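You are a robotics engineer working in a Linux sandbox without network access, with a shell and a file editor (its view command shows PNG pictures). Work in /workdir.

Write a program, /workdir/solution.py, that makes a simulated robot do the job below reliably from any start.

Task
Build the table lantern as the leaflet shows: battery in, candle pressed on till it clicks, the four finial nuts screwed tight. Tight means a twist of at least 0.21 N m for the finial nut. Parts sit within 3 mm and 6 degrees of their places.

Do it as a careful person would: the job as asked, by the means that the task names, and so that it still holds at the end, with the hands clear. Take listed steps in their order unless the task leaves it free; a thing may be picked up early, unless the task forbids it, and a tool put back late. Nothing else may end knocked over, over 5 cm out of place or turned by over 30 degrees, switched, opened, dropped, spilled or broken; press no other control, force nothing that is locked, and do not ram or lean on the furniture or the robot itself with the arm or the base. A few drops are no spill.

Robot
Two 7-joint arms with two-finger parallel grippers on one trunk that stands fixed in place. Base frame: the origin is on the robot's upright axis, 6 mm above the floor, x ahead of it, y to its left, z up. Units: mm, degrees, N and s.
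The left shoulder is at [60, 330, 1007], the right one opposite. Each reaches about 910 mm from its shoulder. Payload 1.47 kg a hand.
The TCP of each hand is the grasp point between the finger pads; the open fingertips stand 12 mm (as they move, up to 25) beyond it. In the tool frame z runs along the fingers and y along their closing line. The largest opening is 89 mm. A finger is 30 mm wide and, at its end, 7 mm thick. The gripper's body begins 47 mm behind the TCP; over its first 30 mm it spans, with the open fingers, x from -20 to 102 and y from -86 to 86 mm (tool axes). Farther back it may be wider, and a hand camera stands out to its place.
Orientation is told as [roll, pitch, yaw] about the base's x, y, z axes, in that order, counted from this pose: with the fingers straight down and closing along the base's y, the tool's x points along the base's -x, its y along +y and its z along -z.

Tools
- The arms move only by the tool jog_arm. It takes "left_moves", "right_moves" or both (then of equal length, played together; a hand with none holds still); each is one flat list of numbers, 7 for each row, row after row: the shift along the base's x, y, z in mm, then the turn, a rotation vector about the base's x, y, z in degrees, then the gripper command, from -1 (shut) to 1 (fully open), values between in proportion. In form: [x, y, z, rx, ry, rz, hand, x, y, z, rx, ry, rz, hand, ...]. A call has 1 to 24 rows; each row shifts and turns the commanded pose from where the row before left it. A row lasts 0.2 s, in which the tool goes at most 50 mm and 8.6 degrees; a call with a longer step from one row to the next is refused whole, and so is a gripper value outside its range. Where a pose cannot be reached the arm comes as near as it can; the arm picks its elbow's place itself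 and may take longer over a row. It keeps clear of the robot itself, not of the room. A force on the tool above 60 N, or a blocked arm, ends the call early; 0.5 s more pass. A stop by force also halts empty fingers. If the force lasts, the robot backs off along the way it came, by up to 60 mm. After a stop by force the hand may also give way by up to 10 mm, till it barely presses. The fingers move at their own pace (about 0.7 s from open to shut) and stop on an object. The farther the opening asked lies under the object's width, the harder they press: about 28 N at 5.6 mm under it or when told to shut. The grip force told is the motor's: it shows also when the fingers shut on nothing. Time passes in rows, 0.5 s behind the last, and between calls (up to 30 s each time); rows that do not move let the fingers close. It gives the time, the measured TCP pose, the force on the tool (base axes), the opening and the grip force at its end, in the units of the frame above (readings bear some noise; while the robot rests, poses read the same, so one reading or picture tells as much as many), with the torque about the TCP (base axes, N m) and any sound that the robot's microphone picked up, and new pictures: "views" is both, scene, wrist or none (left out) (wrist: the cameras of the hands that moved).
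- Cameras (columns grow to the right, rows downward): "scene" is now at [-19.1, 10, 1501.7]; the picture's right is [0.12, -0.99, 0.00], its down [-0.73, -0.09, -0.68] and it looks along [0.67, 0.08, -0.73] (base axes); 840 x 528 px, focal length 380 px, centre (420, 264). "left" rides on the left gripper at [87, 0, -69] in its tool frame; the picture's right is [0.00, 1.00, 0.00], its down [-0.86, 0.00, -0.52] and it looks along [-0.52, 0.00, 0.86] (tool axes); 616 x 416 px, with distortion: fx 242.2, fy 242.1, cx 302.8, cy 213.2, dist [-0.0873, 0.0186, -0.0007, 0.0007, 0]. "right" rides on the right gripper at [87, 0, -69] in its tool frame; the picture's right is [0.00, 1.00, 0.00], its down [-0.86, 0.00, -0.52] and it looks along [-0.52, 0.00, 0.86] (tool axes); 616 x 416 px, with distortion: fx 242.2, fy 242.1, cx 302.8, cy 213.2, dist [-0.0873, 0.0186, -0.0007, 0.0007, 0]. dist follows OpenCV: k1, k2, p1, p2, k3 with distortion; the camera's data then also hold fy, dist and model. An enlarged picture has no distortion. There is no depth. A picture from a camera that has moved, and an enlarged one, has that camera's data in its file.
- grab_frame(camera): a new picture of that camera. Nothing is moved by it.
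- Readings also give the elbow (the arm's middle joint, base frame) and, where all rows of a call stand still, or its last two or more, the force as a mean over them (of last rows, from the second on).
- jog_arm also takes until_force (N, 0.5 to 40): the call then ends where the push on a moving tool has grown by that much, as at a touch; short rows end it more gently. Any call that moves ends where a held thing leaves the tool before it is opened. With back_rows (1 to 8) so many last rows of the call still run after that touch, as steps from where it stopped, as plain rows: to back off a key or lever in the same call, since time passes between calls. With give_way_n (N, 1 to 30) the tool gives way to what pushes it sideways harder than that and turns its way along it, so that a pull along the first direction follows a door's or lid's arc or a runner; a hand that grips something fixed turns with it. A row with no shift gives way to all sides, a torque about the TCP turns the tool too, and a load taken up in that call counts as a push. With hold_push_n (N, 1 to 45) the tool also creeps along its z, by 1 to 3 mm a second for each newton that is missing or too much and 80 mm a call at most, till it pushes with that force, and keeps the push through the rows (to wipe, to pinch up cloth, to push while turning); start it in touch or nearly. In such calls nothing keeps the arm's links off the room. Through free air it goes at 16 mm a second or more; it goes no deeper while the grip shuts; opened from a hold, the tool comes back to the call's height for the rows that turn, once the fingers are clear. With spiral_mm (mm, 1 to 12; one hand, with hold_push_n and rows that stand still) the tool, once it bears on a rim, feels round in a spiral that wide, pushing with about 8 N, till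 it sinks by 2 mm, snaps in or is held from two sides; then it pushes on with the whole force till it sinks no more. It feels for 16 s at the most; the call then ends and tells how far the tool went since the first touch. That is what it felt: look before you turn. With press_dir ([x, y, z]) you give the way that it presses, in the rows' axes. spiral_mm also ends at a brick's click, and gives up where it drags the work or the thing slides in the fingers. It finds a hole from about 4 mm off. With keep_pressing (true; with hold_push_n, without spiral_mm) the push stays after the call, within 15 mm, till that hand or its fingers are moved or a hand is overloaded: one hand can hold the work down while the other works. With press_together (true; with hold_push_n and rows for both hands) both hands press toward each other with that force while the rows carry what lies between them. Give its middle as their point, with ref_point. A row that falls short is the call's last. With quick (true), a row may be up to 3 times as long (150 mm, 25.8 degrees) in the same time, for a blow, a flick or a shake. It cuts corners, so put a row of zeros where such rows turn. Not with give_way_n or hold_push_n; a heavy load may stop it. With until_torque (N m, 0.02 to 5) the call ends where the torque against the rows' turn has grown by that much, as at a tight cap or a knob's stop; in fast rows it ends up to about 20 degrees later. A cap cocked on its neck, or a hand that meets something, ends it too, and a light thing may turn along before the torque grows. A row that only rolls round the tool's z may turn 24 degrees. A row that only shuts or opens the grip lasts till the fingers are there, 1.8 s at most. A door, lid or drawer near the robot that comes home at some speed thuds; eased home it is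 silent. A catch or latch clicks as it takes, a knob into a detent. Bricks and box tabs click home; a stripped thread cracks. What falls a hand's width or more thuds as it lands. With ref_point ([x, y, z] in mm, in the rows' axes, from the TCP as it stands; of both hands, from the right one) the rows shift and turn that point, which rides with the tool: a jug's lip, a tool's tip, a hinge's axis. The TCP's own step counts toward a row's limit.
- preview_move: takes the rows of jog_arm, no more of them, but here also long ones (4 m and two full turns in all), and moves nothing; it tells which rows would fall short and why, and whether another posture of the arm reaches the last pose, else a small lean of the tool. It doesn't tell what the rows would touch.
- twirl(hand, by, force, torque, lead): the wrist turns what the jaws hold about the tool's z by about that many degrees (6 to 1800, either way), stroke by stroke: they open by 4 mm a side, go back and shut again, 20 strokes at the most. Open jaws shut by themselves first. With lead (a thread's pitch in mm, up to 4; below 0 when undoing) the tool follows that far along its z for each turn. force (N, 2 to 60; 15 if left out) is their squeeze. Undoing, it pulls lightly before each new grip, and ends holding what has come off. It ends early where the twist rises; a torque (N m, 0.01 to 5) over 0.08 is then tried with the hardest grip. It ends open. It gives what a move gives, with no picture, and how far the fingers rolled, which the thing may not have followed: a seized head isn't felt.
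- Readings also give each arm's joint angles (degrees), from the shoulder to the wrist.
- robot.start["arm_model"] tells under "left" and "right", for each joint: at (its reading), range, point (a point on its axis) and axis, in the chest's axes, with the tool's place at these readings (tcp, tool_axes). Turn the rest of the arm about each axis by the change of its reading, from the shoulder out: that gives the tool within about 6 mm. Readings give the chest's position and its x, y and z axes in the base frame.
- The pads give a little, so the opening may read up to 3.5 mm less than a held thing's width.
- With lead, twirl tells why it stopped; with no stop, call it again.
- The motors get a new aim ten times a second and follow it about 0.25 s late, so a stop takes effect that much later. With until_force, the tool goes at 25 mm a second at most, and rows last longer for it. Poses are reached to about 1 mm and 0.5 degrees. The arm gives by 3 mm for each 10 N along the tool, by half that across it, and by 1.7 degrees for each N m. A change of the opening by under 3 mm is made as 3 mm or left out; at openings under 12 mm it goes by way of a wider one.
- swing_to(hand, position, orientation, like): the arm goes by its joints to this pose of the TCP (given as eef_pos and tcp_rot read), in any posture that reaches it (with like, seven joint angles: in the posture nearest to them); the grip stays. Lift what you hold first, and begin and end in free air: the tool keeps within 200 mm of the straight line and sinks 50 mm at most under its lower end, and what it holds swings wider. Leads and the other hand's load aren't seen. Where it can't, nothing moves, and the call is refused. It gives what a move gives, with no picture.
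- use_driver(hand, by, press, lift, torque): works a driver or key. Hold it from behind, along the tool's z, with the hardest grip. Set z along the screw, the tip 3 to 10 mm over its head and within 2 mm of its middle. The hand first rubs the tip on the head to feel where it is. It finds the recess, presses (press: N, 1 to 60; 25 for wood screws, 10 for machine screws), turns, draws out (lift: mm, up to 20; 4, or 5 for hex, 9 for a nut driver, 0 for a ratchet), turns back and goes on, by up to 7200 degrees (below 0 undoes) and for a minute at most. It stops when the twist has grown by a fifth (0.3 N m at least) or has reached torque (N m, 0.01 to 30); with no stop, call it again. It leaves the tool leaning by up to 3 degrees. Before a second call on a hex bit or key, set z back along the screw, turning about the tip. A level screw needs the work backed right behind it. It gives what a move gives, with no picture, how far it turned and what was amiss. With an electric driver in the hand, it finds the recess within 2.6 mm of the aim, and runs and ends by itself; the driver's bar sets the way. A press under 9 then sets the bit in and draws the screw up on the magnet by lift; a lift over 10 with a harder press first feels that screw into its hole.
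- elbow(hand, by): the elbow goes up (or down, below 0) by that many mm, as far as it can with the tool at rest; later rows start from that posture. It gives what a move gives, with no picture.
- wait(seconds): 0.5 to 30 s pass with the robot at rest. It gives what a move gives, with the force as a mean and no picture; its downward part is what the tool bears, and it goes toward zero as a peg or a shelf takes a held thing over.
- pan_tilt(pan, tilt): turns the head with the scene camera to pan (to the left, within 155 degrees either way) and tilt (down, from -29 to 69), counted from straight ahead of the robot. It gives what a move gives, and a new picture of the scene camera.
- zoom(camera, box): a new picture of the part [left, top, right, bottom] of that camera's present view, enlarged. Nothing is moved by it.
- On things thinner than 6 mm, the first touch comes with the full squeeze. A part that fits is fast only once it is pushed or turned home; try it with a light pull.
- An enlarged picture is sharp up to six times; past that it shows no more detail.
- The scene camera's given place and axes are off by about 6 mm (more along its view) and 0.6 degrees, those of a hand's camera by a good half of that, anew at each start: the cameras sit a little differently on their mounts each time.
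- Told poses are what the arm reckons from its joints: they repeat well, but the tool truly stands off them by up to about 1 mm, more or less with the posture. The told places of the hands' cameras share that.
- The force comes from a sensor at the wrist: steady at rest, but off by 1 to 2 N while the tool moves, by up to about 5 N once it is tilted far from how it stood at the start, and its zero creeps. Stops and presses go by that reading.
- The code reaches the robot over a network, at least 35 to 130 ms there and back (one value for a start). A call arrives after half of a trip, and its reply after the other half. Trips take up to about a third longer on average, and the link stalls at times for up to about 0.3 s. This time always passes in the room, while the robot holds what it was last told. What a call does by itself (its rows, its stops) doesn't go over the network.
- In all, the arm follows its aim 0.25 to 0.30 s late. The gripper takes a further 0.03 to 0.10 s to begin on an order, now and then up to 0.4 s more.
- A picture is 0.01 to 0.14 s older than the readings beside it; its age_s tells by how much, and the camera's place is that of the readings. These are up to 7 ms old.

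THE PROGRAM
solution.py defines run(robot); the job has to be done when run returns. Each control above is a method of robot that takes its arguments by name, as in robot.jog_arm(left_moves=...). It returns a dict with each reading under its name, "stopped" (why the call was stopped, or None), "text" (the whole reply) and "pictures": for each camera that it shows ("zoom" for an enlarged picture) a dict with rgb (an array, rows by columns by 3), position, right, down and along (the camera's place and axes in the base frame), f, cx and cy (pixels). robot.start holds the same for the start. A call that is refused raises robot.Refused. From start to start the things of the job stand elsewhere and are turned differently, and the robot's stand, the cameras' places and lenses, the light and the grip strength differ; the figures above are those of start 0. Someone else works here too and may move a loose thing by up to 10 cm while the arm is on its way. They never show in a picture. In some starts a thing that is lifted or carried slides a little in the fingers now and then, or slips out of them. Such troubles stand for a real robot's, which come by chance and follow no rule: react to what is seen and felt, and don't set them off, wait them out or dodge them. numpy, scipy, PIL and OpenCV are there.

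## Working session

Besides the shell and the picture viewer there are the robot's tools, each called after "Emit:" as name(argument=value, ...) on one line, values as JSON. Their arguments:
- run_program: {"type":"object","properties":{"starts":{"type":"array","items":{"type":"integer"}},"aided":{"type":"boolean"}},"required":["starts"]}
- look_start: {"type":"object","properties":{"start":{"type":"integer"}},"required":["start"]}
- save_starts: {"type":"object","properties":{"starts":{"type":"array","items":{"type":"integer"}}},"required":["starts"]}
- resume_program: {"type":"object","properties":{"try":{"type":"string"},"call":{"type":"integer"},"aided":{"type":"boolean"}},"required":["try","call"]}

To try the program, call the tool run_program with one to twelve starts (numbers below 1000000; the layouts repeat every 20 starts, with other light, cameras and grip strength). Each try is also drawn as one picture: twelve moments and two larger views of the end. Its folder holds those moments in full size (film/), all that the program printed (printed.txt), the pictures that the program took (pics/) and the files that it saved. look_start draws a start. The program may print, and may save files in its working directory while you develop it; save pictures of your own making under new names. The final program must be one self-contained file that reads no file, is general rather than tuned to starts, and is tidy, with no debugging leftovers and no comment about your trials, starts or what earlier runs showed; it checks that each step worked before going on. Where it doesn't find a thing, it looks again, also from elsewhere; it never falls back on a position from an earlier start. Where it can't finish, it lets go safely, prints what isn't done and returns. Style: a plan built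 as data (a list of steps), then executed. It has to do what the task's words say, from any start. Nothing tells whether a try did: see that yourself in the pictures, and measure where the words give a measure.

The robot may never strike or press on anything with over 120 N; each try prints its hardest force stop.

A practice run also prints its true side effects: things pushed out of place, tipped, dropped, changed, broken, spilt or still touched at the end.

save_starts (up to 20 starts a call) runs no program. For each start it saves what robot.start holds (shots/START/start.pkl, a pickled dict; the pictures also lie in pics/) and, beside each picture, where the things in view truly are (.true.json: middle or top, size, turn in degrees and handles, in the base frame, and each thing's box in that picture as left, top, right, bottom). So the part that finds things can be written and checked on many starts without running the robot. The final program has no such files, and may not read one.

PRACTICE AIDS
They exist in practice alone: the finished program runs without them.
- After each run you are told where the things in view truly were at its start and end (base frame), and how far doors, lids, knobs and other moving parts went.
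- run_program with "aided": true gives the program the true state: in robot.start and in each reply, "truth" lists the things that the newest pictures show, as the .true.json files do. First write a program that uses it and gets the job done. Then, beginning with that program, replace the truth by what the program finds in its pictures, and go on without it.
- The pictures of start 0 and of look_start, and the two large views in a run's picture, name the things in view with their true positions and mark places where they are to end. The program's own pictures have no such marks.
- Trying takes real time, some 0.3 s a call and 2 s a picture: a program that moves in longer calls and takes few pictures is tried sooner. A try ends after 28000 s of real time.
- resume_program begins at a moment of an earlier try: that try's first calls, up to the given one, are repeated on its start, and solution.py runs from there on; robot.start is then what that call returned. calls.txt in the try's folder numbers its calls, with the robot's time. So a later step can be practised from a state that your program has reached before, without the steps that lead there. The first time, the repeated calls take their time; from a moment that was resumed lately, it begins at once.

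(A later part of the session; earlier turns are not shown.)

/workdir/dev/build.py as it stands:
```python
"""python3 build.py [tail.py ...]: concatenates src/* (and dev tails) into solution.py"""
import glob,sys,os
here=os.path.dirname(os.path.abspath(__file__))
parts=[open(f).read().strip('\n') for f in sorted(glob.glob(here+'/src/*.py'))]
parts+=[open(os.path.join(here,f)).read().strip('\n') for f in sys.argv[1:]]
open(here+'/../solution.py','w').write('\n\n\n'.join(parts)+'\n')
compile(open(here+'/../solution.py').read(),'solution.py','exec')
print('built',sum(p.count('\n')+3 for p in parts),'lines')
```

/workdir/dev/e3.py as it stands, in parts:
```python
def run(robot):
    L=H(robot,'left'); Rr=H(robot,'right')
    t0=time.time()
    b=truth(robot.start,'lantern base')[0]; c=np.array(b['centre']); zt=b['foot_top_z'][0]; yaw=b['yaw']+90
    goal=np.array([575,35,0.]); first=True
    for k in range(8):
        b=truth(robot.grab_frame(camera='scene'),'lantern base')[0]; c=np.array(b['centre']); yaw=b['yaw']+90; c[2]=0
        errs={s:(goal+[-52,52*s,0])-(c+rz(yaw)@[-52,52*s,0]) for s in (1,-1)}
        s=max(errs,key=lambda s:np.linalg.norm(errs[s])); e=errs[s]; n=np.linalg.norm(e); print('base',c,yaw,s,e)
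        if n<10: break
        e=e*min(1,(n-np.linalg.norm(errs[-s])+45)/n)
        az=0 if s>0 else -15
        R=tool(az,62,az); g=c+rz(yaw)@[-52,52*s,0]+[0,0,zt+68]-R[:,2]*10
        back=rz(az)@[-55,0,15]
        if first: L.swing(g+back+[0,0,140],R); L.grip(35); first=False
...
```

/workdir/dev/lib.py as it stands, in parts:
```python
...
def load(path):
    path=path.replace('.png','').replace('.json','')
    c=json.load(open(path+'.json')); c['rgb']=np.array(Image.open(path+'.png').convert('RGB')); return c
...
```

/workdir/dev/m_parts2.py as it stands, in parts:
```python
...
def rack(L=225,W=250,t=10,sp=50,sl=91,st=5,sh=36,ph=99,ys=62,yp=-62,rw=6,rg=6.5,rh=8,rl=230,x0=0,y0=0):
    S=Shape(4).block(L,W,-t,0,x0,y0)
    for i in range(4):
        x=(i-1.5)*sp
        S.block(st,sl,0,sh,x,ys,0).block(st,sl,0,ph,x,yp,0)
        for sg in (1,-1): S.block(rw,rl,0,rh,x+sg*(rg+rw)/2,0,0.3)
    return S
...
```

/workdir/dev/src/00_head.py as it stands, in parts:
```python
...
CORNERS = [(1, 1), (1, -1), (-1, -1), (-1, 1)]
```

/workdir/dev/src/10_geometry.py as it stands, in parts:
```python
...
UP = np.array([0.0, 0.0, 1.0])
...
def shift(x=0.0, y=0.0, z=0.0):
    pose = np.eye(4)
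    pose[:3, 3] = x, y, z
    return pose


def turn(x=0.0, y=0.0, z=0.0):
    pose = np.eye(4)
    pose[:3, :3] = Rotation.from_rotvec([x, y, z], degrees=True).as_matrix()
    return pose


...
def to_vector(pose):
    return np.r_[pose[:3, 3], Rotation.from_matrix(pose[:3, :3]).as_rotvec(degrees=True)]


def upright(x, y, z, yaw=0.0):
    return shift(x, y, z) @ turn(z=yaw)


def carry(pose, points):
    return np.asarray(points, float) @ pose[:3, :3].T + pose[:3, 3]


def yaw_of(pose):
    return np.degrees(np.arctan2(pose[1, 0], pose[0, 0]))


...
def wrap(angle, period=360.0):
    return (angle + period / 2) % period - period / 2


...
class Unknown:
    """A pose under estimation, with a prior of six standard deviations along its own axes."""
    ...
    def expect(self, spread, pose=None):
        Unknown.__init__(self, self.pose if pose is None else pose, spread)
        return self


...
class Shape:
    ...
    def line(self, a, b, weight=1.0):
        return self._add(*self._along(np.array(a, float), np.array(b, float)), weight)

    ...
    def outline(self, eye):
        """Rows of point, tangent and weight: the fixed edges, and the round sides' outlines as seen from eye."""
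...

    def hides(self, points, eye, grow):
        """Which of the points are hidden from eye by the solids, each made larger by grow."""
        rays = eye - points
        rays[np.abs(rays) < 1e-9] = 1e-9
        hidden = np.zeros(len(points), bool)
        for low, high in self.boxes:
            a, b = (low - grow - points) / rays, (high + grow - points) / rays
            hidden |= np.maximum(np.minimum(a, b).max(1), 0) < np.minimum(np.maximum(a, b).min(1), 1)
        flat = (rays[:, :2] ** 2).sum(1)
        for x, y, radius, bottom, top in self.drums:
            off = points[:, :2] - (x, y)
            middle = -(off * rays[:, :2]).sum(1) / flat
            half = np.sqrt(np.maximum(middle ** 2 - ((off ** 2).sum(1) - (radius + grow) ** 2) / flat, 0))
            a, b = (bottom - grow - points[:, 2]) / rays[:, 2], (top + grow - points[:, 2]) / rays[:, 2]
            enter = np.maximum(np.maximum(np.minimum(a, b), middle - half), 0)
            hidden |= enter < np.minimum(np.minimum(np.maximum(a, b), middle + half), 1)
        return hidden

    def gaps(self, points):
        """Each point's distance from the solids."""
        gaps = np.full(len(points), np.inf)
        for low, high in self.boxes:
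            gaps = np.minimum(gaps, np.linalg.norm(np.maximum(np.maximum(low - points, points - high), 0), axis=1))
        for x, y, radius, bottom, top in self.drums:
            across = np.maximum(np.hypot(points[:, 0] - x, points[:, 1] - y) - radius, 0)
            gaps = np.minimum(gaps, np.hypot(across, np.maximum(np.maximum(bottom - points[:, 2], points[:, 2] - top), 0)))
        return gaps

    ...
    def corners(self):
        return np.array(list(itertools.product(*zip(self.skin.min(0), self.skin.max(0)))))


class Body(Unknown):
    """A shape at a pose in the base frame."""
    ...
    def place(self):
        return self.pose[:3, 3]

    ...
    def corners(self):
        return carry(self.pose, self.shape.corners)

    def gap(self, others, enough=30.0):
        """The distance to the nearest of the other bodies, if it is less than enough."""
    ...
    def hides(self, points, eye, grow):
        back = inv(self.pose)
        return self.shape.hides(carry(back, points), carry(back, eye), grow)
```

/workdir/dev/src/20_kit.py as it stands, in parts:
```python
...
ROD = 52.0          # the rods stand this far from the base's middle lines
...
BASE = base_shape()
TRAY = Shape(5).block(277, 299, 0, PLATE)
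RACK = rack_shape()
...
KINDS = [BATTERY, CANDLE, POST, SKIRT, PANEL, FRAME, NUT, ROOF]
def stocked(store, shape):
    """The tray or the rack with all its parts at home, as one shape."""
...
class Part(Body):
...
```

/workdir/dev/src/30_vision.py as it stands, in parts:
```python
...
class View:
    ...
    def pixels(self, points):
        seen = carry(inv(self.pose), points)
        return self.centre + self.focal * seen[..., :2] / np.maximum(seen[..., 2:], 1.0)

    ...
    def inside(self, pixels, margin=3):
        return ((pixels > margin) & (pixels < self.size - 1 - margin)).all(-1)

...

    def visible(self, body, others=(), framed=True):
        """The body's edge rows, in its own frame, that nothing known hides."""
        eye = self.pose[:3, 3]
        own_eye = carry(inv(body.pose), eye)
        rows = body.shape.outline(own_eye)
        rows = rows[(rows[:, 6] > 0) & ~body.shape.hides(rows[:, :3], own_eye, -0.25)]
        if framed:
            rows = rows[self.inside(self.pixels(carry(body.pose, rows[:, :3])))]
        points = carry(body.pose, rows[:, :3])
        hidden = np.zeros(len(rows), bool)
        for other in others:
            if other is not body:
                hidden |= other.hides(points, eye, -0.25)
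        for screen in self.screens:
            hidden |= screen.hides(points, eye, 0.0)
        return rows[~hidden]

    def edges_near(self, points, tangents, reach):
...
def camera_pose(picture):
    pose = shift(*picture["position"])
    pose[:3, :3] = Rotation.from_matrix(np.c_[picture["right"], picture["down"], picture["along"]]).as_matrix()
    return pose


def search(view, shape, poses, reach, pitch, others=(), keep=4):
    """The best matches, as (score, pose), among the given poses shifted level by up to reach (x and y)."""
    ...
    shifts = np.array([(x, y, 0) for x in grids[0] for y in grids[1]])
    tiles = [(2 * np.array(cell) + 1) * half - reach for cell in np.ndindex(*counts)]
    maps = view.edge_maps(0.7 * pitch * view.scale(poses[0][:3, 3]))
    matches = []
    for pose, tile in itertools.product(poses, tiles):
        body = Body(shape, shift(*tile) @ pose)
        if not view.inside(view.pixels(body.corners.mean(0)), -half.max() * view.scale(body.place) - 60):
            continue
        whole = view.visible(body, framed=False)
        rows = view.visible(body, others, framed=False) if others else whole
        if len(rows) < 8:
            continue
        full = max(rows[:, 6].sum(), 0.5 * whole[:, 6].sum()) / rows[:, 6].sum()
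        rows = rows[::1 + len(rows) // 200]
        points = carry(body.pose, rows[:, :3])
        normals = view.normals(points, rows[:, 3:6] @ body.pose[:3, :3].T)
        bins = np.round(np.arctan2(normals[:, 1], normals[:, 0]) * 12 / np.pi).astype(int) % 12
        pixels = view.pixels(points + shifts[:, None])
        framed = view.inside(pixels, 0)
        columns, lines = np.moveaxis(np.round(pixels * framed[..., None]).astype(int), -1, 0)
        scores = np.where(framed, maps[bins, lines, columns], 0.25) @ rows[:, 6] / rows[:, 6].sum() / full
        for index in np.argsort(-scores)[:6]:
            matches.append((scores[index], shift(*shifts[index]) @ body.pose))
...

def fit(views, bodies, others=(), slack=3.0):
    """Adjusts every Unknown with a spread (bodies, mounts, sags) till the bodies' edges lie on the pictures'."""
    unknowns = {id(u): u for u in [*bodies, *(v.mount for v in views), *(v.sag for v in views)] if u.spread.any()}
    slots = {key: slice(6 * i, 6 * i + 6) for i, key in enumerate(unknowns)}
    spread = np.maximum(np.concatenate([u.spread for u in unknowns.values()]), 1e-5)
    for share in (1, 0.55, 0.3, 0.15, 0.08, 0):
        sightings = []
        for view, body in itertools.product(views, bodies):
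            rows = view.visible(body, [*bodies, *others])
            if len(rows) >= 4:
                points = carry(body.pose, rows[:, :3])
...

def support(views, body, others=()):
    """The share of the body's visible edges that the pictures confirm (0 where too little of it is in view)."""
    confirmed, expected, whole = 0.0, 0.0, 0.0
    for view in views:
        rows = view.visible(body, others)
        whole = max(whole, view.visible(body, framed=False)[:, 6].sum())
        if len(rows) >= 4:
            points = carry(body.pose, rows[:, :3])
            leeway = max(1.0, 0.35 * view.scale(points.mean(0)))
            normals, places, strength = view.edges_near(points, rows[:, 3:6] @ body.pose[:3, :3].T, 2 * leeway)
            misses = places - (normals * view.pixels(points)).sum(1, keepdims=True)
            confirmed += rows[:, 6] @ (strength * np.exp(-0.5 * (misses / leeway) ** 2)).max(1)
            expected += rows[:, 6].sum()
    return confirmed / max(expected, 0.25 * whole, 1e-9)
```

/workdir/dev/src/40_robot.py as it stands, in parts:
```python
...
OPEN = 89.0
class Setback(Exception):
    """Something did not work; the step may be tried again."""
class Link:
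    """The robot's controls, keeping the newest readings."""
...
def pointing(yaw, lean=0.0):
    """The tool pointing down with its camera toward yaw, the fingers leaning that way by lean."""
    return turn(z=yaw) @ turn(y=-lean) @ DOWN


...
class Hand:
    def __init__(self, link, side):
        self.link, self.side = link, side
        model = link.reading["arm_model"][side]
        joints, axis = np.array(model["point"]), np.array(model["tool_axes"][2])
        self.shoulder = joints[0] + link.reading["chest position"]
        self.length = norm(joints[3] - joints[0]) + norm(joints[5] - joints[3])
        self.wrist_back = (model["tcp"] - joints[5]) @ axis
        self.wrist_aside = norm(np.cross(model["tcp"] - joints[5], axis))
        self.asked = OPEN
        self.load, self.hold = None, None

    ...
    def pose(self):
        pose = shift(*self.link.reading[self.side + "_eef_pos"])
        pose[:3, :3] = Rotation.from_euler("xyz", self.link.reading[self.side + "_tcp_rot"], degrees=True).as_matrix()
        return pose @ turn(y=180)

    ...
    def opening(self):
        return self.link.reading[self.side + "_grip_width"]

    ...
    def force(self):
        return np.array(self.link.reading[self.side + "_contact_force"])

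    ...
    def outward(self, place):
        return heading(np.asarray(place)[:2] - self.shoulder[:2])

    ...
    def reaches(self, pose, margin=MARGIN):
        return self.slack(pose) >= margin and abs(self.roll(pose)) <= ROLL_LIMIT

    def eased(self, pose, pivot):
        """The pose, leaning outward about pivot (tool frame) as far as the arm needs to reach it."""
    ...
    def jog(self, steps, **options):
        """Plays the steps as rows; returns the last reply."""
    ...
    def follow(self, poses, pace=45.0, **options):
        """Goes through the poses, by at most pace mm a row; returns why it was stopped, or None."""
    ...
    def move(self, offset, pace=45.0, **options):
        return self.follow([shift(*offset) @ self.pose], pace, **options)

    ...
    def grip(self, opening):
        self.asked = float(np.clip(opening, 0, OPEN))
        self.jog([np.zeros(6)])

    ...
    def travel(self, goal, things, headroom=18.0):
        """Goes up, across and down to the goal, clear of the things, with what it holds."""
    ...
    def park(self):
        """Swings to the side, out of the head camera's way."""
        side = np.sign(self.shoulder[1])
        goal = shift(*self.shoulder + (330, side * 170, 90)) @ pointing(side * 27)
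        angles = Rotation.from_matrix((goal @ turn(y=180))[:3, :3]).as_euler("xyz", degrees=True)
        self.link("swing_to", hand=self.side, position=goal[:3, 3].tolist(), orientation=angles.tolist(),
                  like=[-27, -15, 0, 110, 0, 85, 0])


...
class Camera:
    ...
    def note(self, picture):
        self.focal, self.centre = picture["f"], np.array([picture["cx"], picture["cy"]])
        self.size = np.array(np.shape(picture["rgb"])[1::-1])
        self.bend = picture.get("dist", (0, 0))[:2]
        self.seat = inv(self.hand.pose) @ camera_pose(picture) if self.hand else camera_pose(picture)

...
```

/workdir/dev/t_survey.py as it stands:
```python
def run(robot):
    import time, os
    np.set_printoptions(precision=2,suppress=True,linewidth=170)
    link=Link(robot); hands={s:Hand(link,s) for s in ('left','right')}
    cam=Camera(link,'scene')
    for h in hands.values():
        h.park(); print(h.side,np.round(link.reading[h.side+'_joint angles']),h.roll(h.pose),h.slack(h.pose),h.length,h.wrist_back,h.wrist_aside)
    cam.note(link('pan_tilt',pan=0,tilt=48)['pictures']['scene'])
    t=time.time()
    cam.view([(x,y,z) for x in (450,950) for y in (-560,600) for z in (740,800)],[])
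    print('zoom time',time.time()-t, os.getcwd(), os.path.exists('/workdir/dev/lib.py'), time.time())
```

View /tmp/m.png

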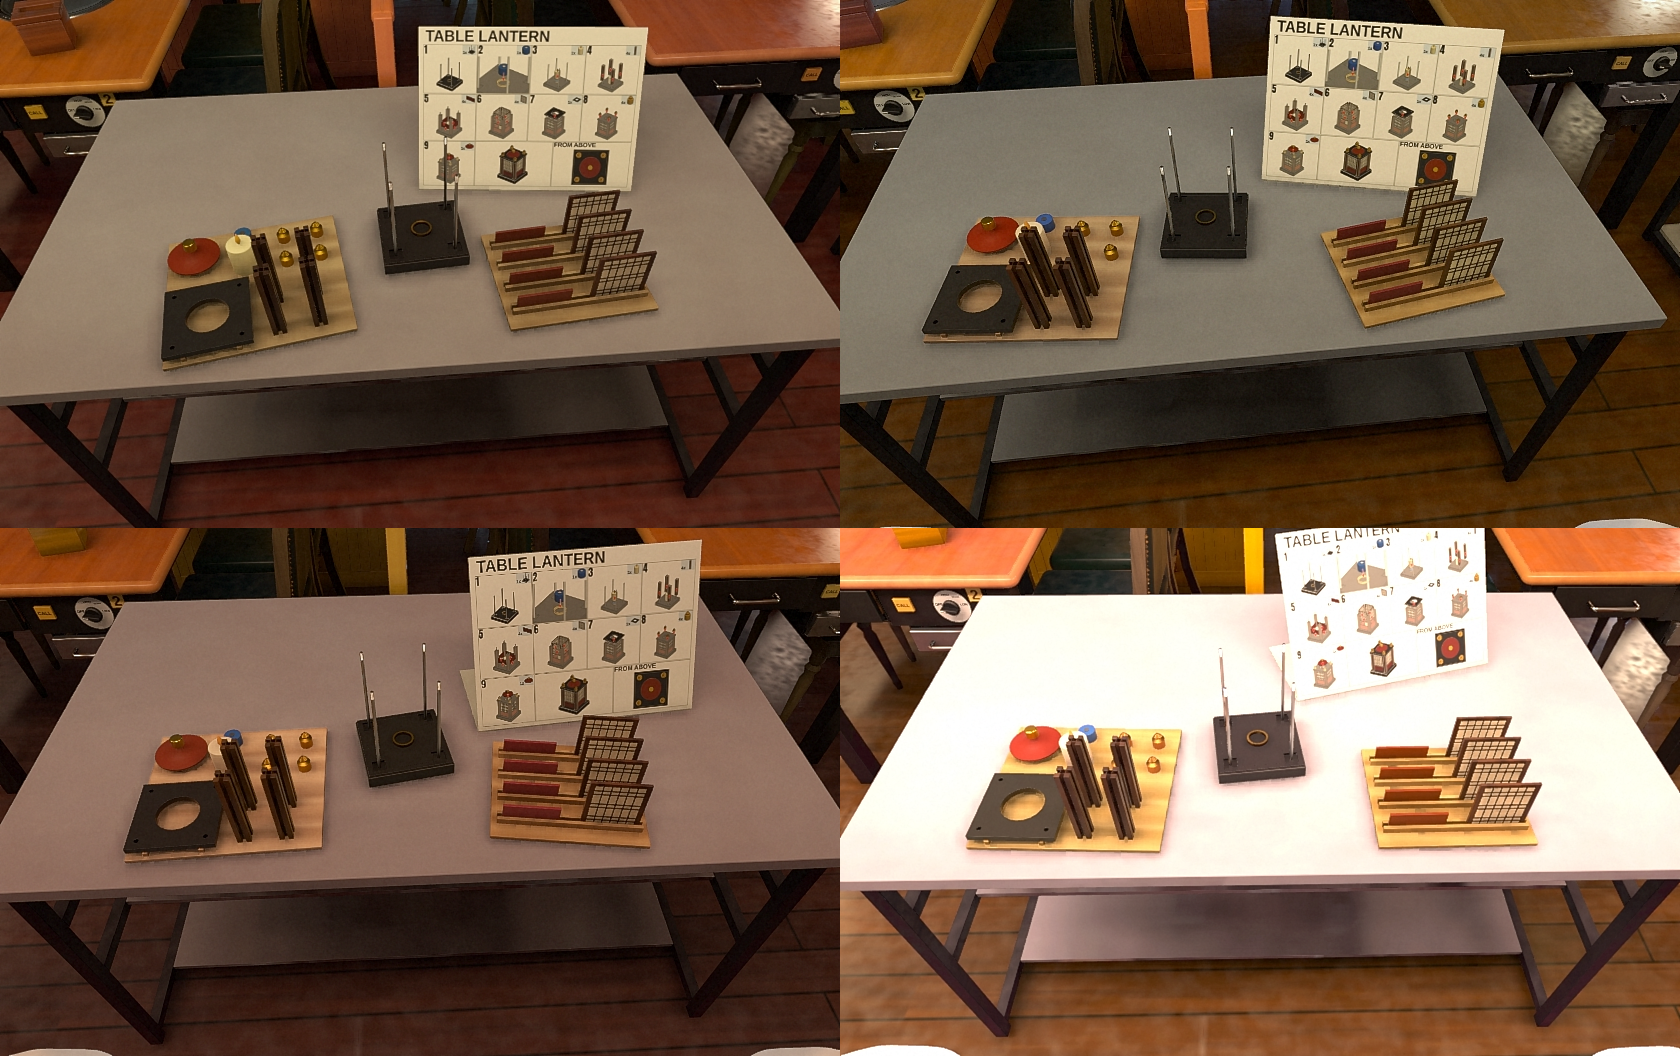

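```bash
cd /workdir/dev; python3 - <<'EOF'
p='src/30_vision.py'; s=open(p).read()
s=s.replace('''    def visible(self, body, others=(), framed=True):
        """The body's edge rows, in its own frame, that nothing known hides."""
        eye = self.pose[:3, 3]
        own_eye = carry(inv(body.pose), eye)
        rows = body.shape.outline(own_eye)
        rows = rows[(rows[:, 6] > 0) & ~body.shape.hides(rows[:, :3], own_eye, -0.25)]
        if framed:
            rows = rows[self.inside(self.pixels(carry(body.pose, rows[:, :3])))]
        points = carry(body.pose, rows[:, :3])
        hidden = np.zeros(len(rows), bool)
        for other in others:
            if other is not body:
                hidden |= other.hides(points, eye, -0.25)
        for screen in self.screens:
            hidden |= screen.hides(points, eye, 0.0)
        return rows[~hidden]
''','''    def facing(self, body, most=3000, framed=False):
        """At most so many of the body's edge rows, in its own frame, that it does not hide itself."""
        eye = carry(inv(body.pose), self.pose[:3, 3])
        rows = body.shape.outline(eye)
        rows = rows[rows[:, 6] > 0]
        if framed:
            rows = rows[self.inside(self.pixels(carry(body.pose, rows[:, :3])))]
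        rows = rows[::1 + len(rows) // most]
        return rows[~body.shape.hides(rows[:, :3], eye, -0.25)]

    def unhidden(self, body, rows, others):
        points, eye = carry(body.pose, rows[:, :3]), self.pose[:3, 3]
        hidden = np.zeros(len(rows), bool)
        for other in others:
            if other is not body:
                hidden |= other.hides(points, eye, -0.25)
        for screen in self.screens:
            hidden |= screen.hides(points, eye, 0.0)
        return rows[~hidden]

    def visible(self, body, others=()):
        """The body's edge rows that are in the picture and that nothing known hides."""
        return self.unhidden(body, self.facing(body, framed=True), others)
''')
s=s.replace('''        whole = view.visible(body, framed=False)
        rows = view.visible(body, others, framed=False) if others else whole
''','''        whole = view.facing(body, most=400)
        rows = view.unhidden(body, whole, others)
''')
s=s.replace('''        rows = rows[::1 + len(rows) // 200]
''','')
s=s.replace("whole = max(whole, view.visible(body, framed=False)[:, 6].sum())","whole = max(whole, view.facing(body)[:, 6].sum())")
s=s.replace('''def support(views, body, others=()):
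    """The share of the body's visible edges that the pictures confirm (0 where too little of it is in view)."""''','''def support(views, body, others=(), least=0.25):
    """The share of the body's visible edges that the pictures confirm; low where under least of it is in view."""''')
s=s.replace("max(expected, 0.25 * whole, 1e-9)","max(expected, least * whole, 1e-9)")
s+='''

def track(views, body, others, reach, swing, spread, rises=(0,)):
    """Looks for the body within reach mm and swing degrees of its pose and moves it to the best match.

    Returns the support for that match."""
    pitch = float(np.clip(reach / 8, 1, 3))
    step = np.degrees(1.5 * pitch / norm(body.shape.corners[-1, :2] - body.shape.corners[0, :2]) * 2)
    angles = np.linspace(-swing, swing, 1 + 2 * int(np.ceil(swing / step)))
    poses = [shift(z=rise) @ body.pose @ turn(z=angle) for angle in angles for rise in rises]
    others = [other for other in others if other is not body]
    trials = []
    matches = search(views[0], body.shape, poses, reach, pitch, others, keep=2)
    for score, pose in matches:
        if score > 0.8 * matches[0][0]:
            trial = Body(body.shape, pose, spread)
            fit(views, [trial], others, slack=1.5 * pitch)
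            trials.append((support(views, trial, others), trial.pose))
    share, body.pose = max(trials, key=lambda trial: trial[0], default=(0.0, body.pose))
    return share
'''
open(p,'w').write(s)

p='src/10_geometry.py'; s=open(p).read()
a=s.index('    def hides(self, points, eye, grow):\n        """Which'); b=s.index('    def gaps(self, points):')
s=s[:a]+'''    def hides(self, points, eye, grow):
        """Which of the points are hidden from eye by the solids, each made larger by grow."""
        rays = eye - points
        rays[np.abs(rays) < 1e-9] = 1e-9
        hidden = np.zeros(len(points), bool)
        if self.boxes:
            boxes = np.array(self.boxes)[..., None]
            enter, leave = 0, 1
            for axis in range(3):
                a, b = ((boxes[:, end, axis] + more - points[:, axis]) / rays[:, axis] for end, more in ((0, -grow), (1, grow)))
                enter, leave = np.maximum(enter, np.minimum(a, b)), np.minimum(leave, np.maximum(a, b))
            hidden |= (enter < leave).any(0)
        if self.drums:
            x, y, radius, bottom, top = np.array(self.drums).T[..., None]
            x, y, flat = points[:, 0] - x, points[:, 1] - y, (rays[:, :2] ** 2).sum(1)
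            middle = -(x * rays[:, 0] + y * rays[:, 1]) / flat
            half = np.sqrt(np.maximum(middle ** 2 - (x ** 2 + y ** 2 - (radius + grow) ** 2) / flat, 0))
            a, b = (bottom - grow - points[:, 2]) / rays[:, 2], (top + grow - points[:, 2]) / rays[:, 2]
            enter = np.maximum(np.maximum(np.minimum(a, b), middle - half), 0)
            hidden |= (enter < np.minimum(np.minimum(np.maximum(a, b), middle + half), 1)).any(0)
        return hidden

'''+s[b:]
open(p,'w').write(s)
EOF
cat > src/50_job.py <<'EOF'
# ---------------------------------------------------------------- what is known about the table

SEEN = 0.45                             # least support for a thing to count as seen
STANDING = (5, 5, 0.5, 0, 0, 5)         # spread of a thing that stands at a known height
TABLE_SEARCH = upright(700, 0, 740)     # middle of the room in which the kit is first looked for
EDGE = Shape(4).line((0, -110, 0), (0, 110, 0))


class Job:
    def __init__(self, robot):
        self.link = Link(robot)
        self.hands = {side: Hand(self.link, side) for side in ("left", "right")}
        self.cameras = {side: Camera(self.link, side, hand) for side, hand in self.hands.items()}
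        self.cameras["scene"] = Camera(self.link, "scene")
        self.lantern, self.stores, self.loose = None, {}, []
        self.table, self.edge, self.workplace = None, None, None
        self.busy = None

    def things(self, but=None):
        return [thing for thing in (self.lantern, *self.stores.values(), *self.loose) if thing not in (None, but)]

    def use(self, side):
        """The hand on this side, with the other one out of its way."""
        if self.busy not in (None, side):
            self.rest()
        self.busy = side
        return self.hands[side]

    def rest(self):
        if self.busy:
            hand = self.hands[self.busy]
            hand.travel(hand.parking, self.things())
            self.busy = None

    def look(self, camera, points, margin=8.0):
        screens = [hand.body(with_camera=side != camera) for side, hand in self.hands.items() if side in (camera, self.busy)]
        return self.cameras[camera].view(np.reshape(points, (-1, 3)), screens, margin)

    def look_from(self, hand, target, distance, yaw, lean):
        """Brings the hand's camera to look at the target from this distance."""
        camera = self.cameras[hand.side].seat
        pose = pointing(yaw, lean)
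        pose = shift(*(target - carry(pose @ camera, (0, 0, distance)))) @ pose
        hand.travel(hand.eased(pose, camera[:3, 3]), self.things())
        self.link("wait", seconds=0.5)


def level(pose):
    return upright(*pose[:3, 3], yaw_of(pose))


def discover(job, shape, name):
    """Finds a large thing anywhere on the table with the head camera."""
    scene = job.cameras["scene"]
    for pan, swing in ((0, 30), (15, 90), (-15, 180)):
        if pan:
            scene.note(job.link("pan_tilt", pan=pan, tilt=48)["pictures"]["scene"])
        middle = TABLE_SEARCH if job.table is None else upright(*TABLE_SEARCH[:2, 3], job.table)
        view = job.look("scene", carry(middle, [(250 * i, 580 * j, 0) for i, j in CORNERS]))
        poses = [middle @ turn(z=yaw) for yaw in range(-swing, swing + 1, 6)]
        for _, pose in search(view, shape, poses, (240, 540), 6, keep=3):
            body = Body(shape, pose)
            if track([job.look("scene", body.corners, 20)], body, [], 12, 6, (5, 5, 2, 0, 0, 5)) > SEEN:
                return body
    raise Setback(f"the {name} was not found")


def survey(job):
    """Finds the base, the tray, the rack and the table's near edge."""
    for hand in job.hands.values():
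        hand.park()
    job.cameras["scene"].note(job.link("pan_tilt", pan=0, tilt=48)["pictures"]["scene"])
    job.lantern = base = discover(job, BASE, "base")
    hand = job.use("left")
    from_head = job.look("scene", base.corners, 20)
    hand.travel(shift(*(base.place + (-200, 60, 330))) @ pointing(-20, 45), [])
    job.look_from(hand, base.place + 60 * UP, 400, hand.outward(base.place), 50)
    from_hand = job.look("left", base.corners, 40)
    before = base.pose
    with fixed(job.cameras["left"].mount):
        if track([from_hand], base, [], 45, 4, (9, 9, 15, 0, 0, 5), rises=(-20, -10, 0, 10, 20)) < SEEN:
            raise Setback("the hand's camera does not see the base")
        from_head.mount.pose = inv(from_head.told) @ base.pose @ inv(before) @ from_head.pose
        fit([from_hand, from_head], [base.expect((3, 3, 3, 0, 0, 2))])
    job.table = base.place[2]
    job.edge = find_edge(job, hand)
    job.rest()
    for store, shape in (("tray", TRAY), ("rack", RACK)):
        job.stores[store] = discover(job, stocked(store, shape), store)


def find_edge(job, hand):
    """The table's near edge: the first long line on the way from the base to the robot."""
    for back in (270, 340):
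        edge = upright(job.lantern.place[0] - back, job.lantern.place[1] / 2, job.table)
        job.look_from(hand, edge[:3, 3], 400, 0, 10)
        view = job.look(hand.side, carry(edge, [(110 * i, 120 * j, 0) for i, j in CORNERS]))
        lines = search(view, EDGE, [edge @ turn(z=yaw) for yaw in range(-12, 13)], (100, 0.5), 2, keep=8)
        lines = [pose for score, pose in lines if score > 0.6]
        if lines:
            return max(lines, key=lambda pose: pose[0, 3])
    raise Setback("the table's edge was not found")


def find_lantern(job, camera=None):
    """Brings the lantern's pose up to date, wherever it has gone."""
    lantern = job.lantern
    for reach, swing in ((12, 4), (36, 16), (130, 45)):
        before = lantern.pose
        views = [job.look(name, lantern.corners, reach) for name in ("scene", camera) if name]
        if track(views, lantern, job.things(), reach, swing, STANDING) > SEEN:
            return
        lantern.pose = before
    raise Setback("the lantern was not found")


# ---------------------------------------------------------------- drawing the base within reach

def choose_workplace(job):
    """Near the table's edge, between the arms and clear of the tray and the rack."""
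    places = []
    for y in range(-40, 101, 5):
        x = max(carry(job.edge, (0, y + side - job.edge[1, 3], 0))[0] for side in (-75, 75)) + 87
        pose = upright(max(x, 560), y, job.table)
        room = min(Body(BASE, pose).gap(job.stores.values(), 40), 40)
        places.append((room - abs(y - 20) / 2, pose))
    return max(places, key=lambda place: place[0])[1]


def rod_grasp(job, rod, pull):
    """A hand and a pose from which to pinch this rod low down and pull it; lower than that, the base won't tip."""
    options = []
    for side, yaw, lean in itertools.product(job.hands, range(-45, 46, 15), (62, 68)):
        hand = job.hands[side]
        pose = shift(*rod) @ pointing(yaw, lean) @ shift(z=-10)
        back = carry(turn(z=yaw), (-55, 0, 15))
        stations = [shift(*offset) @ pose for offset in (0 * back, back, pull, pull + back)]
        if all(hand.reaches(station) for station in stations):
            room = min(hand.body(station, 35).gap(job.things(job.lantern), 25) for station in stations)
            room = min(room, hand.body(pose, 35).gap([job.lantern], 25) + 15)
            options.append((room + 6 * (side == job.busy) - abs(yaw) / 15 - lean / 6, room, side, pose, back))
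    _, room, side, pose, back = max(options, key=lambda option: option[0], default=(0, 0, None, None, None))
    if room < 5:
        raise Setback("no hand can get at the base")
    return job.use(side), pose, back


def draw_base(job):
    """Walks the base to the workplace, pulling its two near rods in turn."""
    job.workplace = choose_workplace(job)
    lantern = job.lantern
    for _ in range(24):
        find_lantern(job, job.busy)
        square = upright(*lantern.place, wrap(yaw_of(lantern.pose), 90))
        near = [(-ROD, ROD, 68), (-ROD, -ROD, 68)]
        rods = carry(square, near)
        lags = (carry(job.workplace, near) - rods) * (1, 1, 0)
        first, second = np.argsort(-norm(lags, axis=1))
        if norm(lags[first]) < 10:
            job.rest()
            return
        pull = lags[first] * min(1, 1 - (norm(lags[second]) - 36) / norm(lags[first]))
        hand, pose, back = rod_grasp(job, rods[first], pull)
        hand.grip(35)
        if norm(hand.pose[:3, 3] - pose[:3, 3]) < 160 and hand.pose[0, 3] < pose[0, 3] - 20:
            hand.follow([shift(*back) @ pose], 25)
        else:
            hand.travel(shift(*back) @ pose, job.things())
        if not hand.follow([pose], 12, until_force=5):
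            hand.grip(0)
            if 3 < hand.opening < 9:
                hand.move(pull, 10)
                lantern.pose = shift(*pull / 2) @ lantern.pose
            hand.grip(35)
        hand.move(back, 20)
    raise Setback("the base does not come to the workplace")


def calibrate(job):
    """Learns how the three cameras sit on their mounts from several views of the base, the tray and the rack."""
    lantern, views = job.lantern, []
    for side, store in (("left", "tray"), ("right", "rack")):
        hand, camera, own = job.use(side), job.cameras[side], []
        for roll, lean, distance in ((0, 60, 330), (-100, 8, 290), (0, 8, 290), (100, 8, 290)):
            job.look_from(hand, lantern.place + 70 * UP, distance, hand.outward(lantern.place) + roll, lean)
            sag = Unknown(spread=(0.4, 0.4, 0.4, 0.05, 0.05, 0.05))
            for points in (lantern.corners, lantern.corners[::2]):
                own.append(job.look(side, points))
                own[-1].sag = sag
        fit(own, [lantern.expect((4, 4, 4, 0, 0, 2))], job.things(), slack=6)
        if support(own, lantern) < SEEN:
            camera.mount.pose = np.eye(4)
            find_lantern(job)
            raise Setback("the base is not where it was")
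        whole = job.stores[store]
        job.look_from(hand, whole.place + 30 * UP, 380, hand.outward(whole.place), 25)
        own.append(job.look(side, whole.corners, 15))
        whole.pose = upright(*whole.place[:2], lantern.place[2], yaw_of(whole.pose))
        with fixed(camera.mount):
            if track(own[-1:], whole, [lantern], 16, 2, STANDING) < SEEN:
                raise Setback(f"the {store} is not where it was")
        own[-1].sag.expect((0.4, 0.4, 0.4, 0.05, 0.05, 0.05))
        views += own
    job.rest()
    bodies = [lantern, *job.stores.values()]
    from_head = [job.look("scene", body.corners, 15) for body in bodies]
    fit(from_head, [body.expect((0,) * 6) for body in bodies], slack=8)
    fit(views + from_head, [body.expect((2, 2, 1, 0, 0, 1)) for body in bodies], slack=2)
    for camera in job.cameras.values():
        camera.mount.expect((0,) * 6)
    job.table = lantern.place[2]
    job.stores = {"tray": Body(TRAY, job.stores["tray"].pose), "rack": Body(RACK, job.stores["rack"].pose)}
    job.loose = [Part(kind, job.stores[kind.store].pose @ home) for kind in KINDS for home in kind.homes]
EOF
python3 - <<'EOF'
p='/workdir/dev/src/50_job.py'; s=open(p).read()
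# mounts stay fixed unless they are being calibrated
s=s.replace('''    with fixed(job.cameras["left"].mount):
        if track([from_hand], base, [], 45, 4, (9, 9, 15, 0, 0, 5), rises=(-20, -10, 0, 10, 20)) < SEEN:
            raise Setback("the hand's camera does not see the base")
        from_head.mount.pose = inv(from_head.told) @ base.pose @ inv(before) @ from_head.pose
        fit([from_hand, from_head], [base.expect((3, 3, 3, 0, 0, 2))])
''','''    if track([from_hand], base, [], 45, 4, (9, 9, 15, 0, 0, 5), rises=(-20, -10, 0, 10, 20)) < SEEN:
        raise Setback("the hand's camera does not see the base")
    from_head.mount.pose = inv(from_head.told) @ shift(*base.place - before[:3, 3]) @ from_head.pose
    fit([from_hand, from_head], [base.expect((3, 3, 3, 0, 0, 2))], cameras=[job.cameras["scene"]])
''')
s=s.replace('''fit(own, [lantern.expect((4, 4, 4, 0, 0, 2))], job.things(), slack=6)''','''fit(own, [lantern.expect((4, 4, 4, 0, 0, 2))], job.things(), slack=6, cameras=[camera])''')
s=s.replace('''        with fixed(camera.mount):
            if track(own[-1:], whole, [lantern], 16, 2, STANDING) < SEEN:
                raise Setback(f"the {store} is not where it was")
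''','''        if track(own[-1:], whole, [lantern], 16, 2, STANDING) < SEEN:
            raise Setback(f"the {store} is not where it was")
''')
s=s.replace('''for body in bodies], slack=8)''','''for body in bodies], slack=8, cameras=[job.cameras["scene"]])''')
s=s.replace('''for body in bodies], slack=2)
    for camera in job.cameras.values():
        camera.mount.expect((0,) * 6)
''','''for body in bodies], slack=2, cameras=job.cameras.values())
''')
open(p,'w').write(s)
p='/workdir/dev/src/30_vision.py'; s=open(p).read()
s=s.replace('''def fit(views, bodies, others=(), slack=3.0):
    """Adjusts every Unknown with a spread (bodies, mounts, sags) till the bodies' edges lie on the pictures'."""
    unknowns = {id(u): u for u in [*bodies, *(v.mount for v in views), *(v.sag for v in views)] if u.spread.any()}''','''def fit(views, bodies, others=(), slack=3.0, cameras=()):
    """Adjusts the bodies, the views' sags and the given cameras' mounts till the bodies' edges lie on the pictures'."""
    unknowns = {id(u): u for u in [*bodies, *(c.mount for c in cameras), *(v.sag for v in views)] if u.spread.any()}''')
open(p,'w').write(s)
p='/workdir/dev/src/40_robot.py'; s=open(p).read()
s=s.replace('''        self.asked = OPEN
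''','''        outside = np.sign(self.shoulder[1])
        self.parking = shift(*self.shoulder + (330, outside * 170, 90)) @ pointing(outside * 27)
        self.asked = OPEN
''')
s=s.replace('''        side = np.sign(self.shoulder[1])
        goal = shift(*self.shoulder + (330, side * 170, 90)) @ pointing(side * 27)
        angles = Rotation.from_matrix((goal @ turn(y=180))[:3, :3]).as_euler("xyz", degrees=True)
        self.link("swing_to", hand=self.side, position=goal[:3, 3].tolist(), orientation=angles.tolist(),''','''        angles = Rotation.from_matrix((self.parking @ turn(y=180))[:3, :3]).as_euler("xyz", degrees=True)
        self.link("swing_to", hand=self.side, position=self.parking[:3, 3].tolist(), orientation=angles.tolist(),''')
s=s.replace('''        self.asked = float(np.clip(opening, 0, OPEN))
        self.jog([np.zeros(6)])''','''        if opening != self.asked:
            self.asked = opening
            self.jog([np.zeros(6)])''')
open(p,'w').write(s)
EOF
cat > src/90_plan.py <<'EOF'
# ---------------------------------------------------------------- the plan

@dataclass
class Step:
    name: str
    action: callable
    arguments: tuple = ()


PLAN = [
    Step("find the kit", survey),
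    Step("draw the base within reach", draw_base),
    Step("calibrate the cameras", calibrate),
]
ATTEMPTS = 3


def perform(job, step):
    for _ in range(ATTEMPTS):
        try:
            step.action(job, *step.arguments)
            return True
        except Setback as setback:
            print(f"{step.name}: {setback}")
    return False


def execute(job, plan):
    for index, step in enumerate(plan):
        if not perform(job, step):
            print("Not done:", "; ".join(left.name for left in plan[index:]))
            return
    print("The lantern is built.")


def run(robot):
    execute(Job(robot), PLAN)
EOF
cat > t_dev.py <<'EOF'
# ======== development wrapper (not part of the final program)
import pickle as _pk, time as _time, sys as _sys, os as _os, io as _io, traceback as _tb
np.set_printoptions(precision=2,suppress=True,linewidth=200)
_CFG={}
_N=[0]; _LOG=[None]; _JOB=[None]; _PICS=[True]
def log(*a):
    print('[%d]'%_N[0],*a,file=_LOG[0] or _sys.stdout,flush=True)
class _Rec:
    def __init__(s,robot):
        s.r=robot; s.start=robot.start; s.Refused=robot.Refused; s.f=open('rec.pkl','wb'); s.dump('start',{},robot.start)
    def dump(s,name,kw,r):
        r=dict(r)
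        if 'pictures' in r:
            r['pictures']={k:{**v,'rgb':cv2.imencode('.png',np.asarray(v['rgb']),[cv2.IMWRITE_PNG_COMPRESSION,1])[1]} for k,v in r['pictures'].items()}
        _pk.dump((name,kw,r),s.f); s.f.flush()
    def __getattr__(s,name):
        def call(**kw):
            _N[0]+=1
            try: r=getattr(s.r,name)(**kw)
            except s.Refused as e:
                s.dump(name,kw,{'refused':str(e)}); log('REFUSED',name,e); raise
            s.dump(name,kw,r); _note(name,kw,r); return r
        return call
def _note(name,kw,r):
    if name in ('zoom','grab_frame','pan_tilt'): return
    side=kw.get('hand') or ('left' if 'left_moves' in kw else 'right' if 'right_moves' in kw else (_JOB[0].busy if _JOB[0] else None) or 'left')
    extra=[l for l in r.get('text','').split('\n') if not l.startswith(('t:','left_','right_','chest','head'))and l.strip()]
    m=np.reshape(kw.get(side+'_moves',np.zeros(7)),(-1,7))
    log('  .',name[:5],side[0],len(m),m[:,:3].sum(0).round(1),{k:v for k,v in kw.items() if 'moves' not in k and k not in('hand','like','position','orientation')} or '','t',r['t'],r[side+'_eef_pos'],r[side+'_tcp_rot'],'F',r[side+'_contact_force'],'w',r[side+'_grip_width'],' | '.join(extra)[:400])
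def _overlay(view,bodies,others):
    im=cv2.resize((255*(view.rgb/255.)**0.7).astype(np.uint8),None,fx=1.5,fy=1.5,interpolation=cv2.INTER_CUBIC)
    for b,c in zip(bodies,itertools.cycle([(0,255,0),(0,200,255),(255,0,255)])):
        for u,v in view.pixels(carry(b.pose,view.visible(b,[*bodies,*others])[:,:3])):
            cv2.circle(im,(int(round(((u+.5)*1.5-.5)*16)),int(round(((v+.5)*1.5-.5)*16))),14,c,-1,cv2.LINE_AA,4)
    return im
def _dump(tag,views,bodies,others):
    if not _PICS[0]: return
    ims=[_overlay(v,bodies,others) for v in views[:3]]; h=max(i.shape[0] for i in ims)
    cv2.imwrite('dbg_%04d_%s.jpg'%(_N[0],tag),np.concatenate([np.pad(i,((0,h-len(i)),(0,0),(0,0))) for i in ims],1)[...,::-1],[cv2.IMWRITE_JPEG_QUALITY,88])
def _name(b): return b.kind.name.split()[-1] if hasattr(b,'kind') else 'lantern' if _JOB[0] and b is _JOB[0].lantern else 'body'
_depth=[0]; _track=track; _fit=fit; _perform=perform
def track(views,body,others,*a,**k):
    _depth[0]+=1; before=body.pose
    try: s=_track(views,body,others,*a,**k)
    finally: _depth[0]-=1
    log('track',_name(body),a[:2],'sup %.2f'%s,to_vector(body.pose),'moved',to_vector(inv(before)@body.pose)); _dump('track',views,[body],others); return s
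def fit(views,bodies,others=(),**k):
    before=[b.pose for b in bodies]; _fit(views,bodies,others,**k)
    if _depth[0]==0:
        for b,p in zip(bodies,before): log('fit',_name(b),'sup',np.array([support([v],b,[*bodies,*others],0) for v in views[:4]]),to_vector(b.pose),'moved',to_vector(inv(p)@b.pose))
        for c in k.get('cameras',()): log('   mount',c.name,to_vector(c.mount.pose))
        _dump('fit',views,bodies,others)
class _P(_pk.Pickler):
    def persistent_id(s,o):
        if isinstance(o,Link): return 'link'
        if isinstance(o,Kind): return 'kind:'+o.name
        if isinstance(o,type) and globals().get(o.__name__) is o and o.__module__==Job.__module__: return 'class:'+o.__name__
class _U(_pk.Unpickler):
    def persistent_load(s,i):
        return s.link if i=='link' else [k for k in KINDS if k.name==i[5:]][0] if i.startswith('kind:') else globals()[i[6:]]
def perform(job,step):
    i=PLAN.index(step) if step in PLAN else -1
    with open('state_%02d.pkl'%i,'wb') as f: _P(f).dump((_N[0],job))
    log('STEP',i,step.name,'t',job.link.reading['t'],'cpu %.0f'%_time.process_time(),'real %.0f'%(_time.time()-_T0))
    return _perform(job,step)
def _print(*a): log('SAY',*a); _sys.stdout.write(' '.join(map(str,a))[:150]+'\n')
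def _restore(robot,path):
    u=_U(open(path,'rb')); u.link=Link(robot); _N[0],job=u.load(); return job
def _main(robot,cfg):
    global _T0
    _T0=_time.time(); first=0
    if cfg.get('state'): job=_restore(robot,cfg['state']); first=int(cfg['state'][-6:-4])
    else: job=Job(robot)
    _JOB[0]=job
    if cfg.get('pre'): cfg['pre'](job)
    execute(job,[s for i,s in enumerate(PLAN) if first<=i<cfg.get('until',99) and i not in cfg.get('skip',())])
    if cfg.get('post'): cfg['post'](job)
    log('END t',job.link.reading['t'],'cpu %.0f'%_time.process_time(),'real %.0f'%(_time.time()-_T0))
def run(robot):
    cv2.setNumThreads(1); _LOG[0]=open('log.txt','w'); _pk.dump({k:v for k,v in _CFG.items() if not callable(v)},open('cfg.pkl','wb'))
    try: _main(_Rec(robot),_CFG)
    except Exception: log(_tb.format_exc()); _sys.stdout.write(_tb.format_exc()[-500:])
EOF
cat > replay.py <<'EOF'
"""python3 replay.py RUN [STEP [UNTIL]]: replays a recorded try offline with the present source (pictures go to /tmp/rp)"""
import glob,sys,os,pickle,numpy as np,cv2
here=os.path.dirname(os.path.abspath(__file__))
for f in sorted(glob.glob(here+'/src/*.py'))+[here+'/t_dev.py']: exec(compile(open(f).read(),f,'exec'))
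class Diverged(BaseException): pass
def records(run):
    with open(run+'/rec.pkl','rb') as f:
        while True:
            try: yield pickle.load(f)
            except EOFError: return
def unpack(r):
    if 'pictures' in r: r['pictures']={k:{**v,'rgb':cv2.imdecode(v['rgb'],1)} for k,v in r['pictures'].items()}
    return r
class Replay:
    class Refused(Exception): pass
    def __init__(s,run,skip=0):
        s.it=records(run); s.start=unpack(next(s.it)[2])
        for _ in range(skip): s.start={**s.start,**{k:v for k,v in next(s.it)[2].items() if k!='pictures'}}
    def __getattr__(s,name):
        def call(**kw):
            n,k,r=next(s.it,(None,None,None)); _N[0]+=1
            if n!=name or k.get('camera')!=kw.get('camera'): raise Diverged('%d: recorded %s, asked %s'%(_N[0],n,name))
            if 'refused' in r: raise s.Refused(r['refused'])
            if VERBOSE: _note(name,k,r)
            return unpack(r)
        return call
VERBOSE=False
def rundir(name): return glob.glob(here+'/../runs/'+name+'*')[0]
def restore(name,step):
    run_=rundir(name); cfg=pickle.load(open(run_+'/cfg.pkl','rb'))
    def count(p):
        u=_U(open(p,'rb')); u.link=None; return u.load()[0]
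    path=run_+'/state_%02d.pkl'%step
    return Replay(run_,count(path)-(count(cfg['state']) if cfg.get('state') else 0)),path
def scratch():
    os.makedirs('/tmp/rp',exist_ok=True); os.chdir('/tmp/rp')
    for f in glob.glob('*'): os.remove(f)
if __name__=='__main__':
    a=sys.argv[1:]; step=int(a[1]) if len(a)>1 else 0
    robot,path=restore(a[0],step); scratch()
    try: _main(robot,{'state':path,'until':int(a[2]) if len(a)>2 else step+1})
    except Diverged as e: print('DIVERGED',e)
EOF
sed -i 's/^def _print(\*a)/def print(*a)/; s/^    print(.\[%d\].%_N\[0\],\*a,file=_LOG\[0\] or _sys.stdout,flush=True)/    _bi.print("[%d]"%_N[0],*a,file=_LOG[0] or _sys.stdout,flush=True)/; s/^import pickle as _pk,/import builtins as _bi, pickle as _pk,/' t_dev.py
sed -i "s/except Diverged as e: print(/except Diverged as e: log(/" replay.py
python3 build.py t_dev.py
```

```text
built 1154 lines
```

Emit:
run_program(starts=[0])

```text
start 0: the program ran to its end; ended at 183 s after 130 calls; force stops 0; side effects: none; picture: runs/012_start0/film.png
truly, at the start (base frame, mm): lantern base middle [764.0, 26.0, 828.0], turned -81.0 degrees; lantern battery middle [758.0, 348.0, 754.0], turned -75.0 degrees; grooved post middle [620.0, 265.0, 814.0], turned -75.0 degrees; skirt board middle [600.0, -175.0, 762.0], turned -80.0 degrees; lattice panel middle [621.0, -297.0, 793.0], turned -80.0 degrees; grooved post middle [637.0, 203.0, 814.0], turned -75.0 degrees; skirt board middle [649.0, -167.0, 762.0], turned -80.0 degrees; lattice panel middle [670.0, -289.0, 793.0], turned -80.0 degrees; grooved post middle [557.0, 249.0, 814.0], turned -75.0 degrees; skirt board middle [698.0, -158.0, 762.0], turned -80.0 degrees; lattice panel middle [719.0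, -280.0, 793.0], turned -80.0 degrees; grooved post middle [574.0, 186.0, 814.0], turned -75.0 degrees; skirt board middle [748.0, -150.0, 762.0], turned -80.0 degrees; lattice panel middle [769.0, -272.0, 793.0], turned -80.0 degrees; top frame middle [573.0, 365.0, 757.0], turned -75.0 degrees; lantern roof middle [712.0, 426.0, 766.0], turned -75.0 degrees
truly, at the end (base frame, mm): lantern base middle [583.0, 14.0, 828.0], turned -89.0 degrees; lantern battery middle [758.0, 348.0, 754.0], turned -75.0 degrees; grooved post middle [620.0, 265.0, 814.0], turned -75.0 degrees; skirt board middle [600.0, -175.0, 762.0], turned -80.0 degrees; lattice panel middle [621.0, -297.0, 793.0], turned -80.0 degrees; grooved post middle [637.0, 203.0, 814.0], turned -75.0 degrees; skirt board middle [649.0, -167.0, 762.0], turned -80.0 degrees; lattice panel middle [670.0, -289.0, 793.0], turned -80.0 degrees; grooved post middle [557.0, 249.0, 814.0], turned -75.0 degrees; skirt board middle [698.0, -158.0, 762.0], turned -80.0 degrees; lattice panel middle [719.0, -280.0, 793.0], turned -80.0 degrees; grooved post middle [574.0, 186.0, 814.0], turned -75.0 degrees; skirt board middle [748.0, -150.0, 762.0], turned -80.0 degrees; lattice panel middle [769.0, -272.0, 793.0], turned -80.0 degrees; top frame middle [573.0, 365.0, 757.0], turned -75.0 degrees; lantern roof middle [712.0, 426.0, 766.0], turned -75.0 degrees
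The lantern is built.
```

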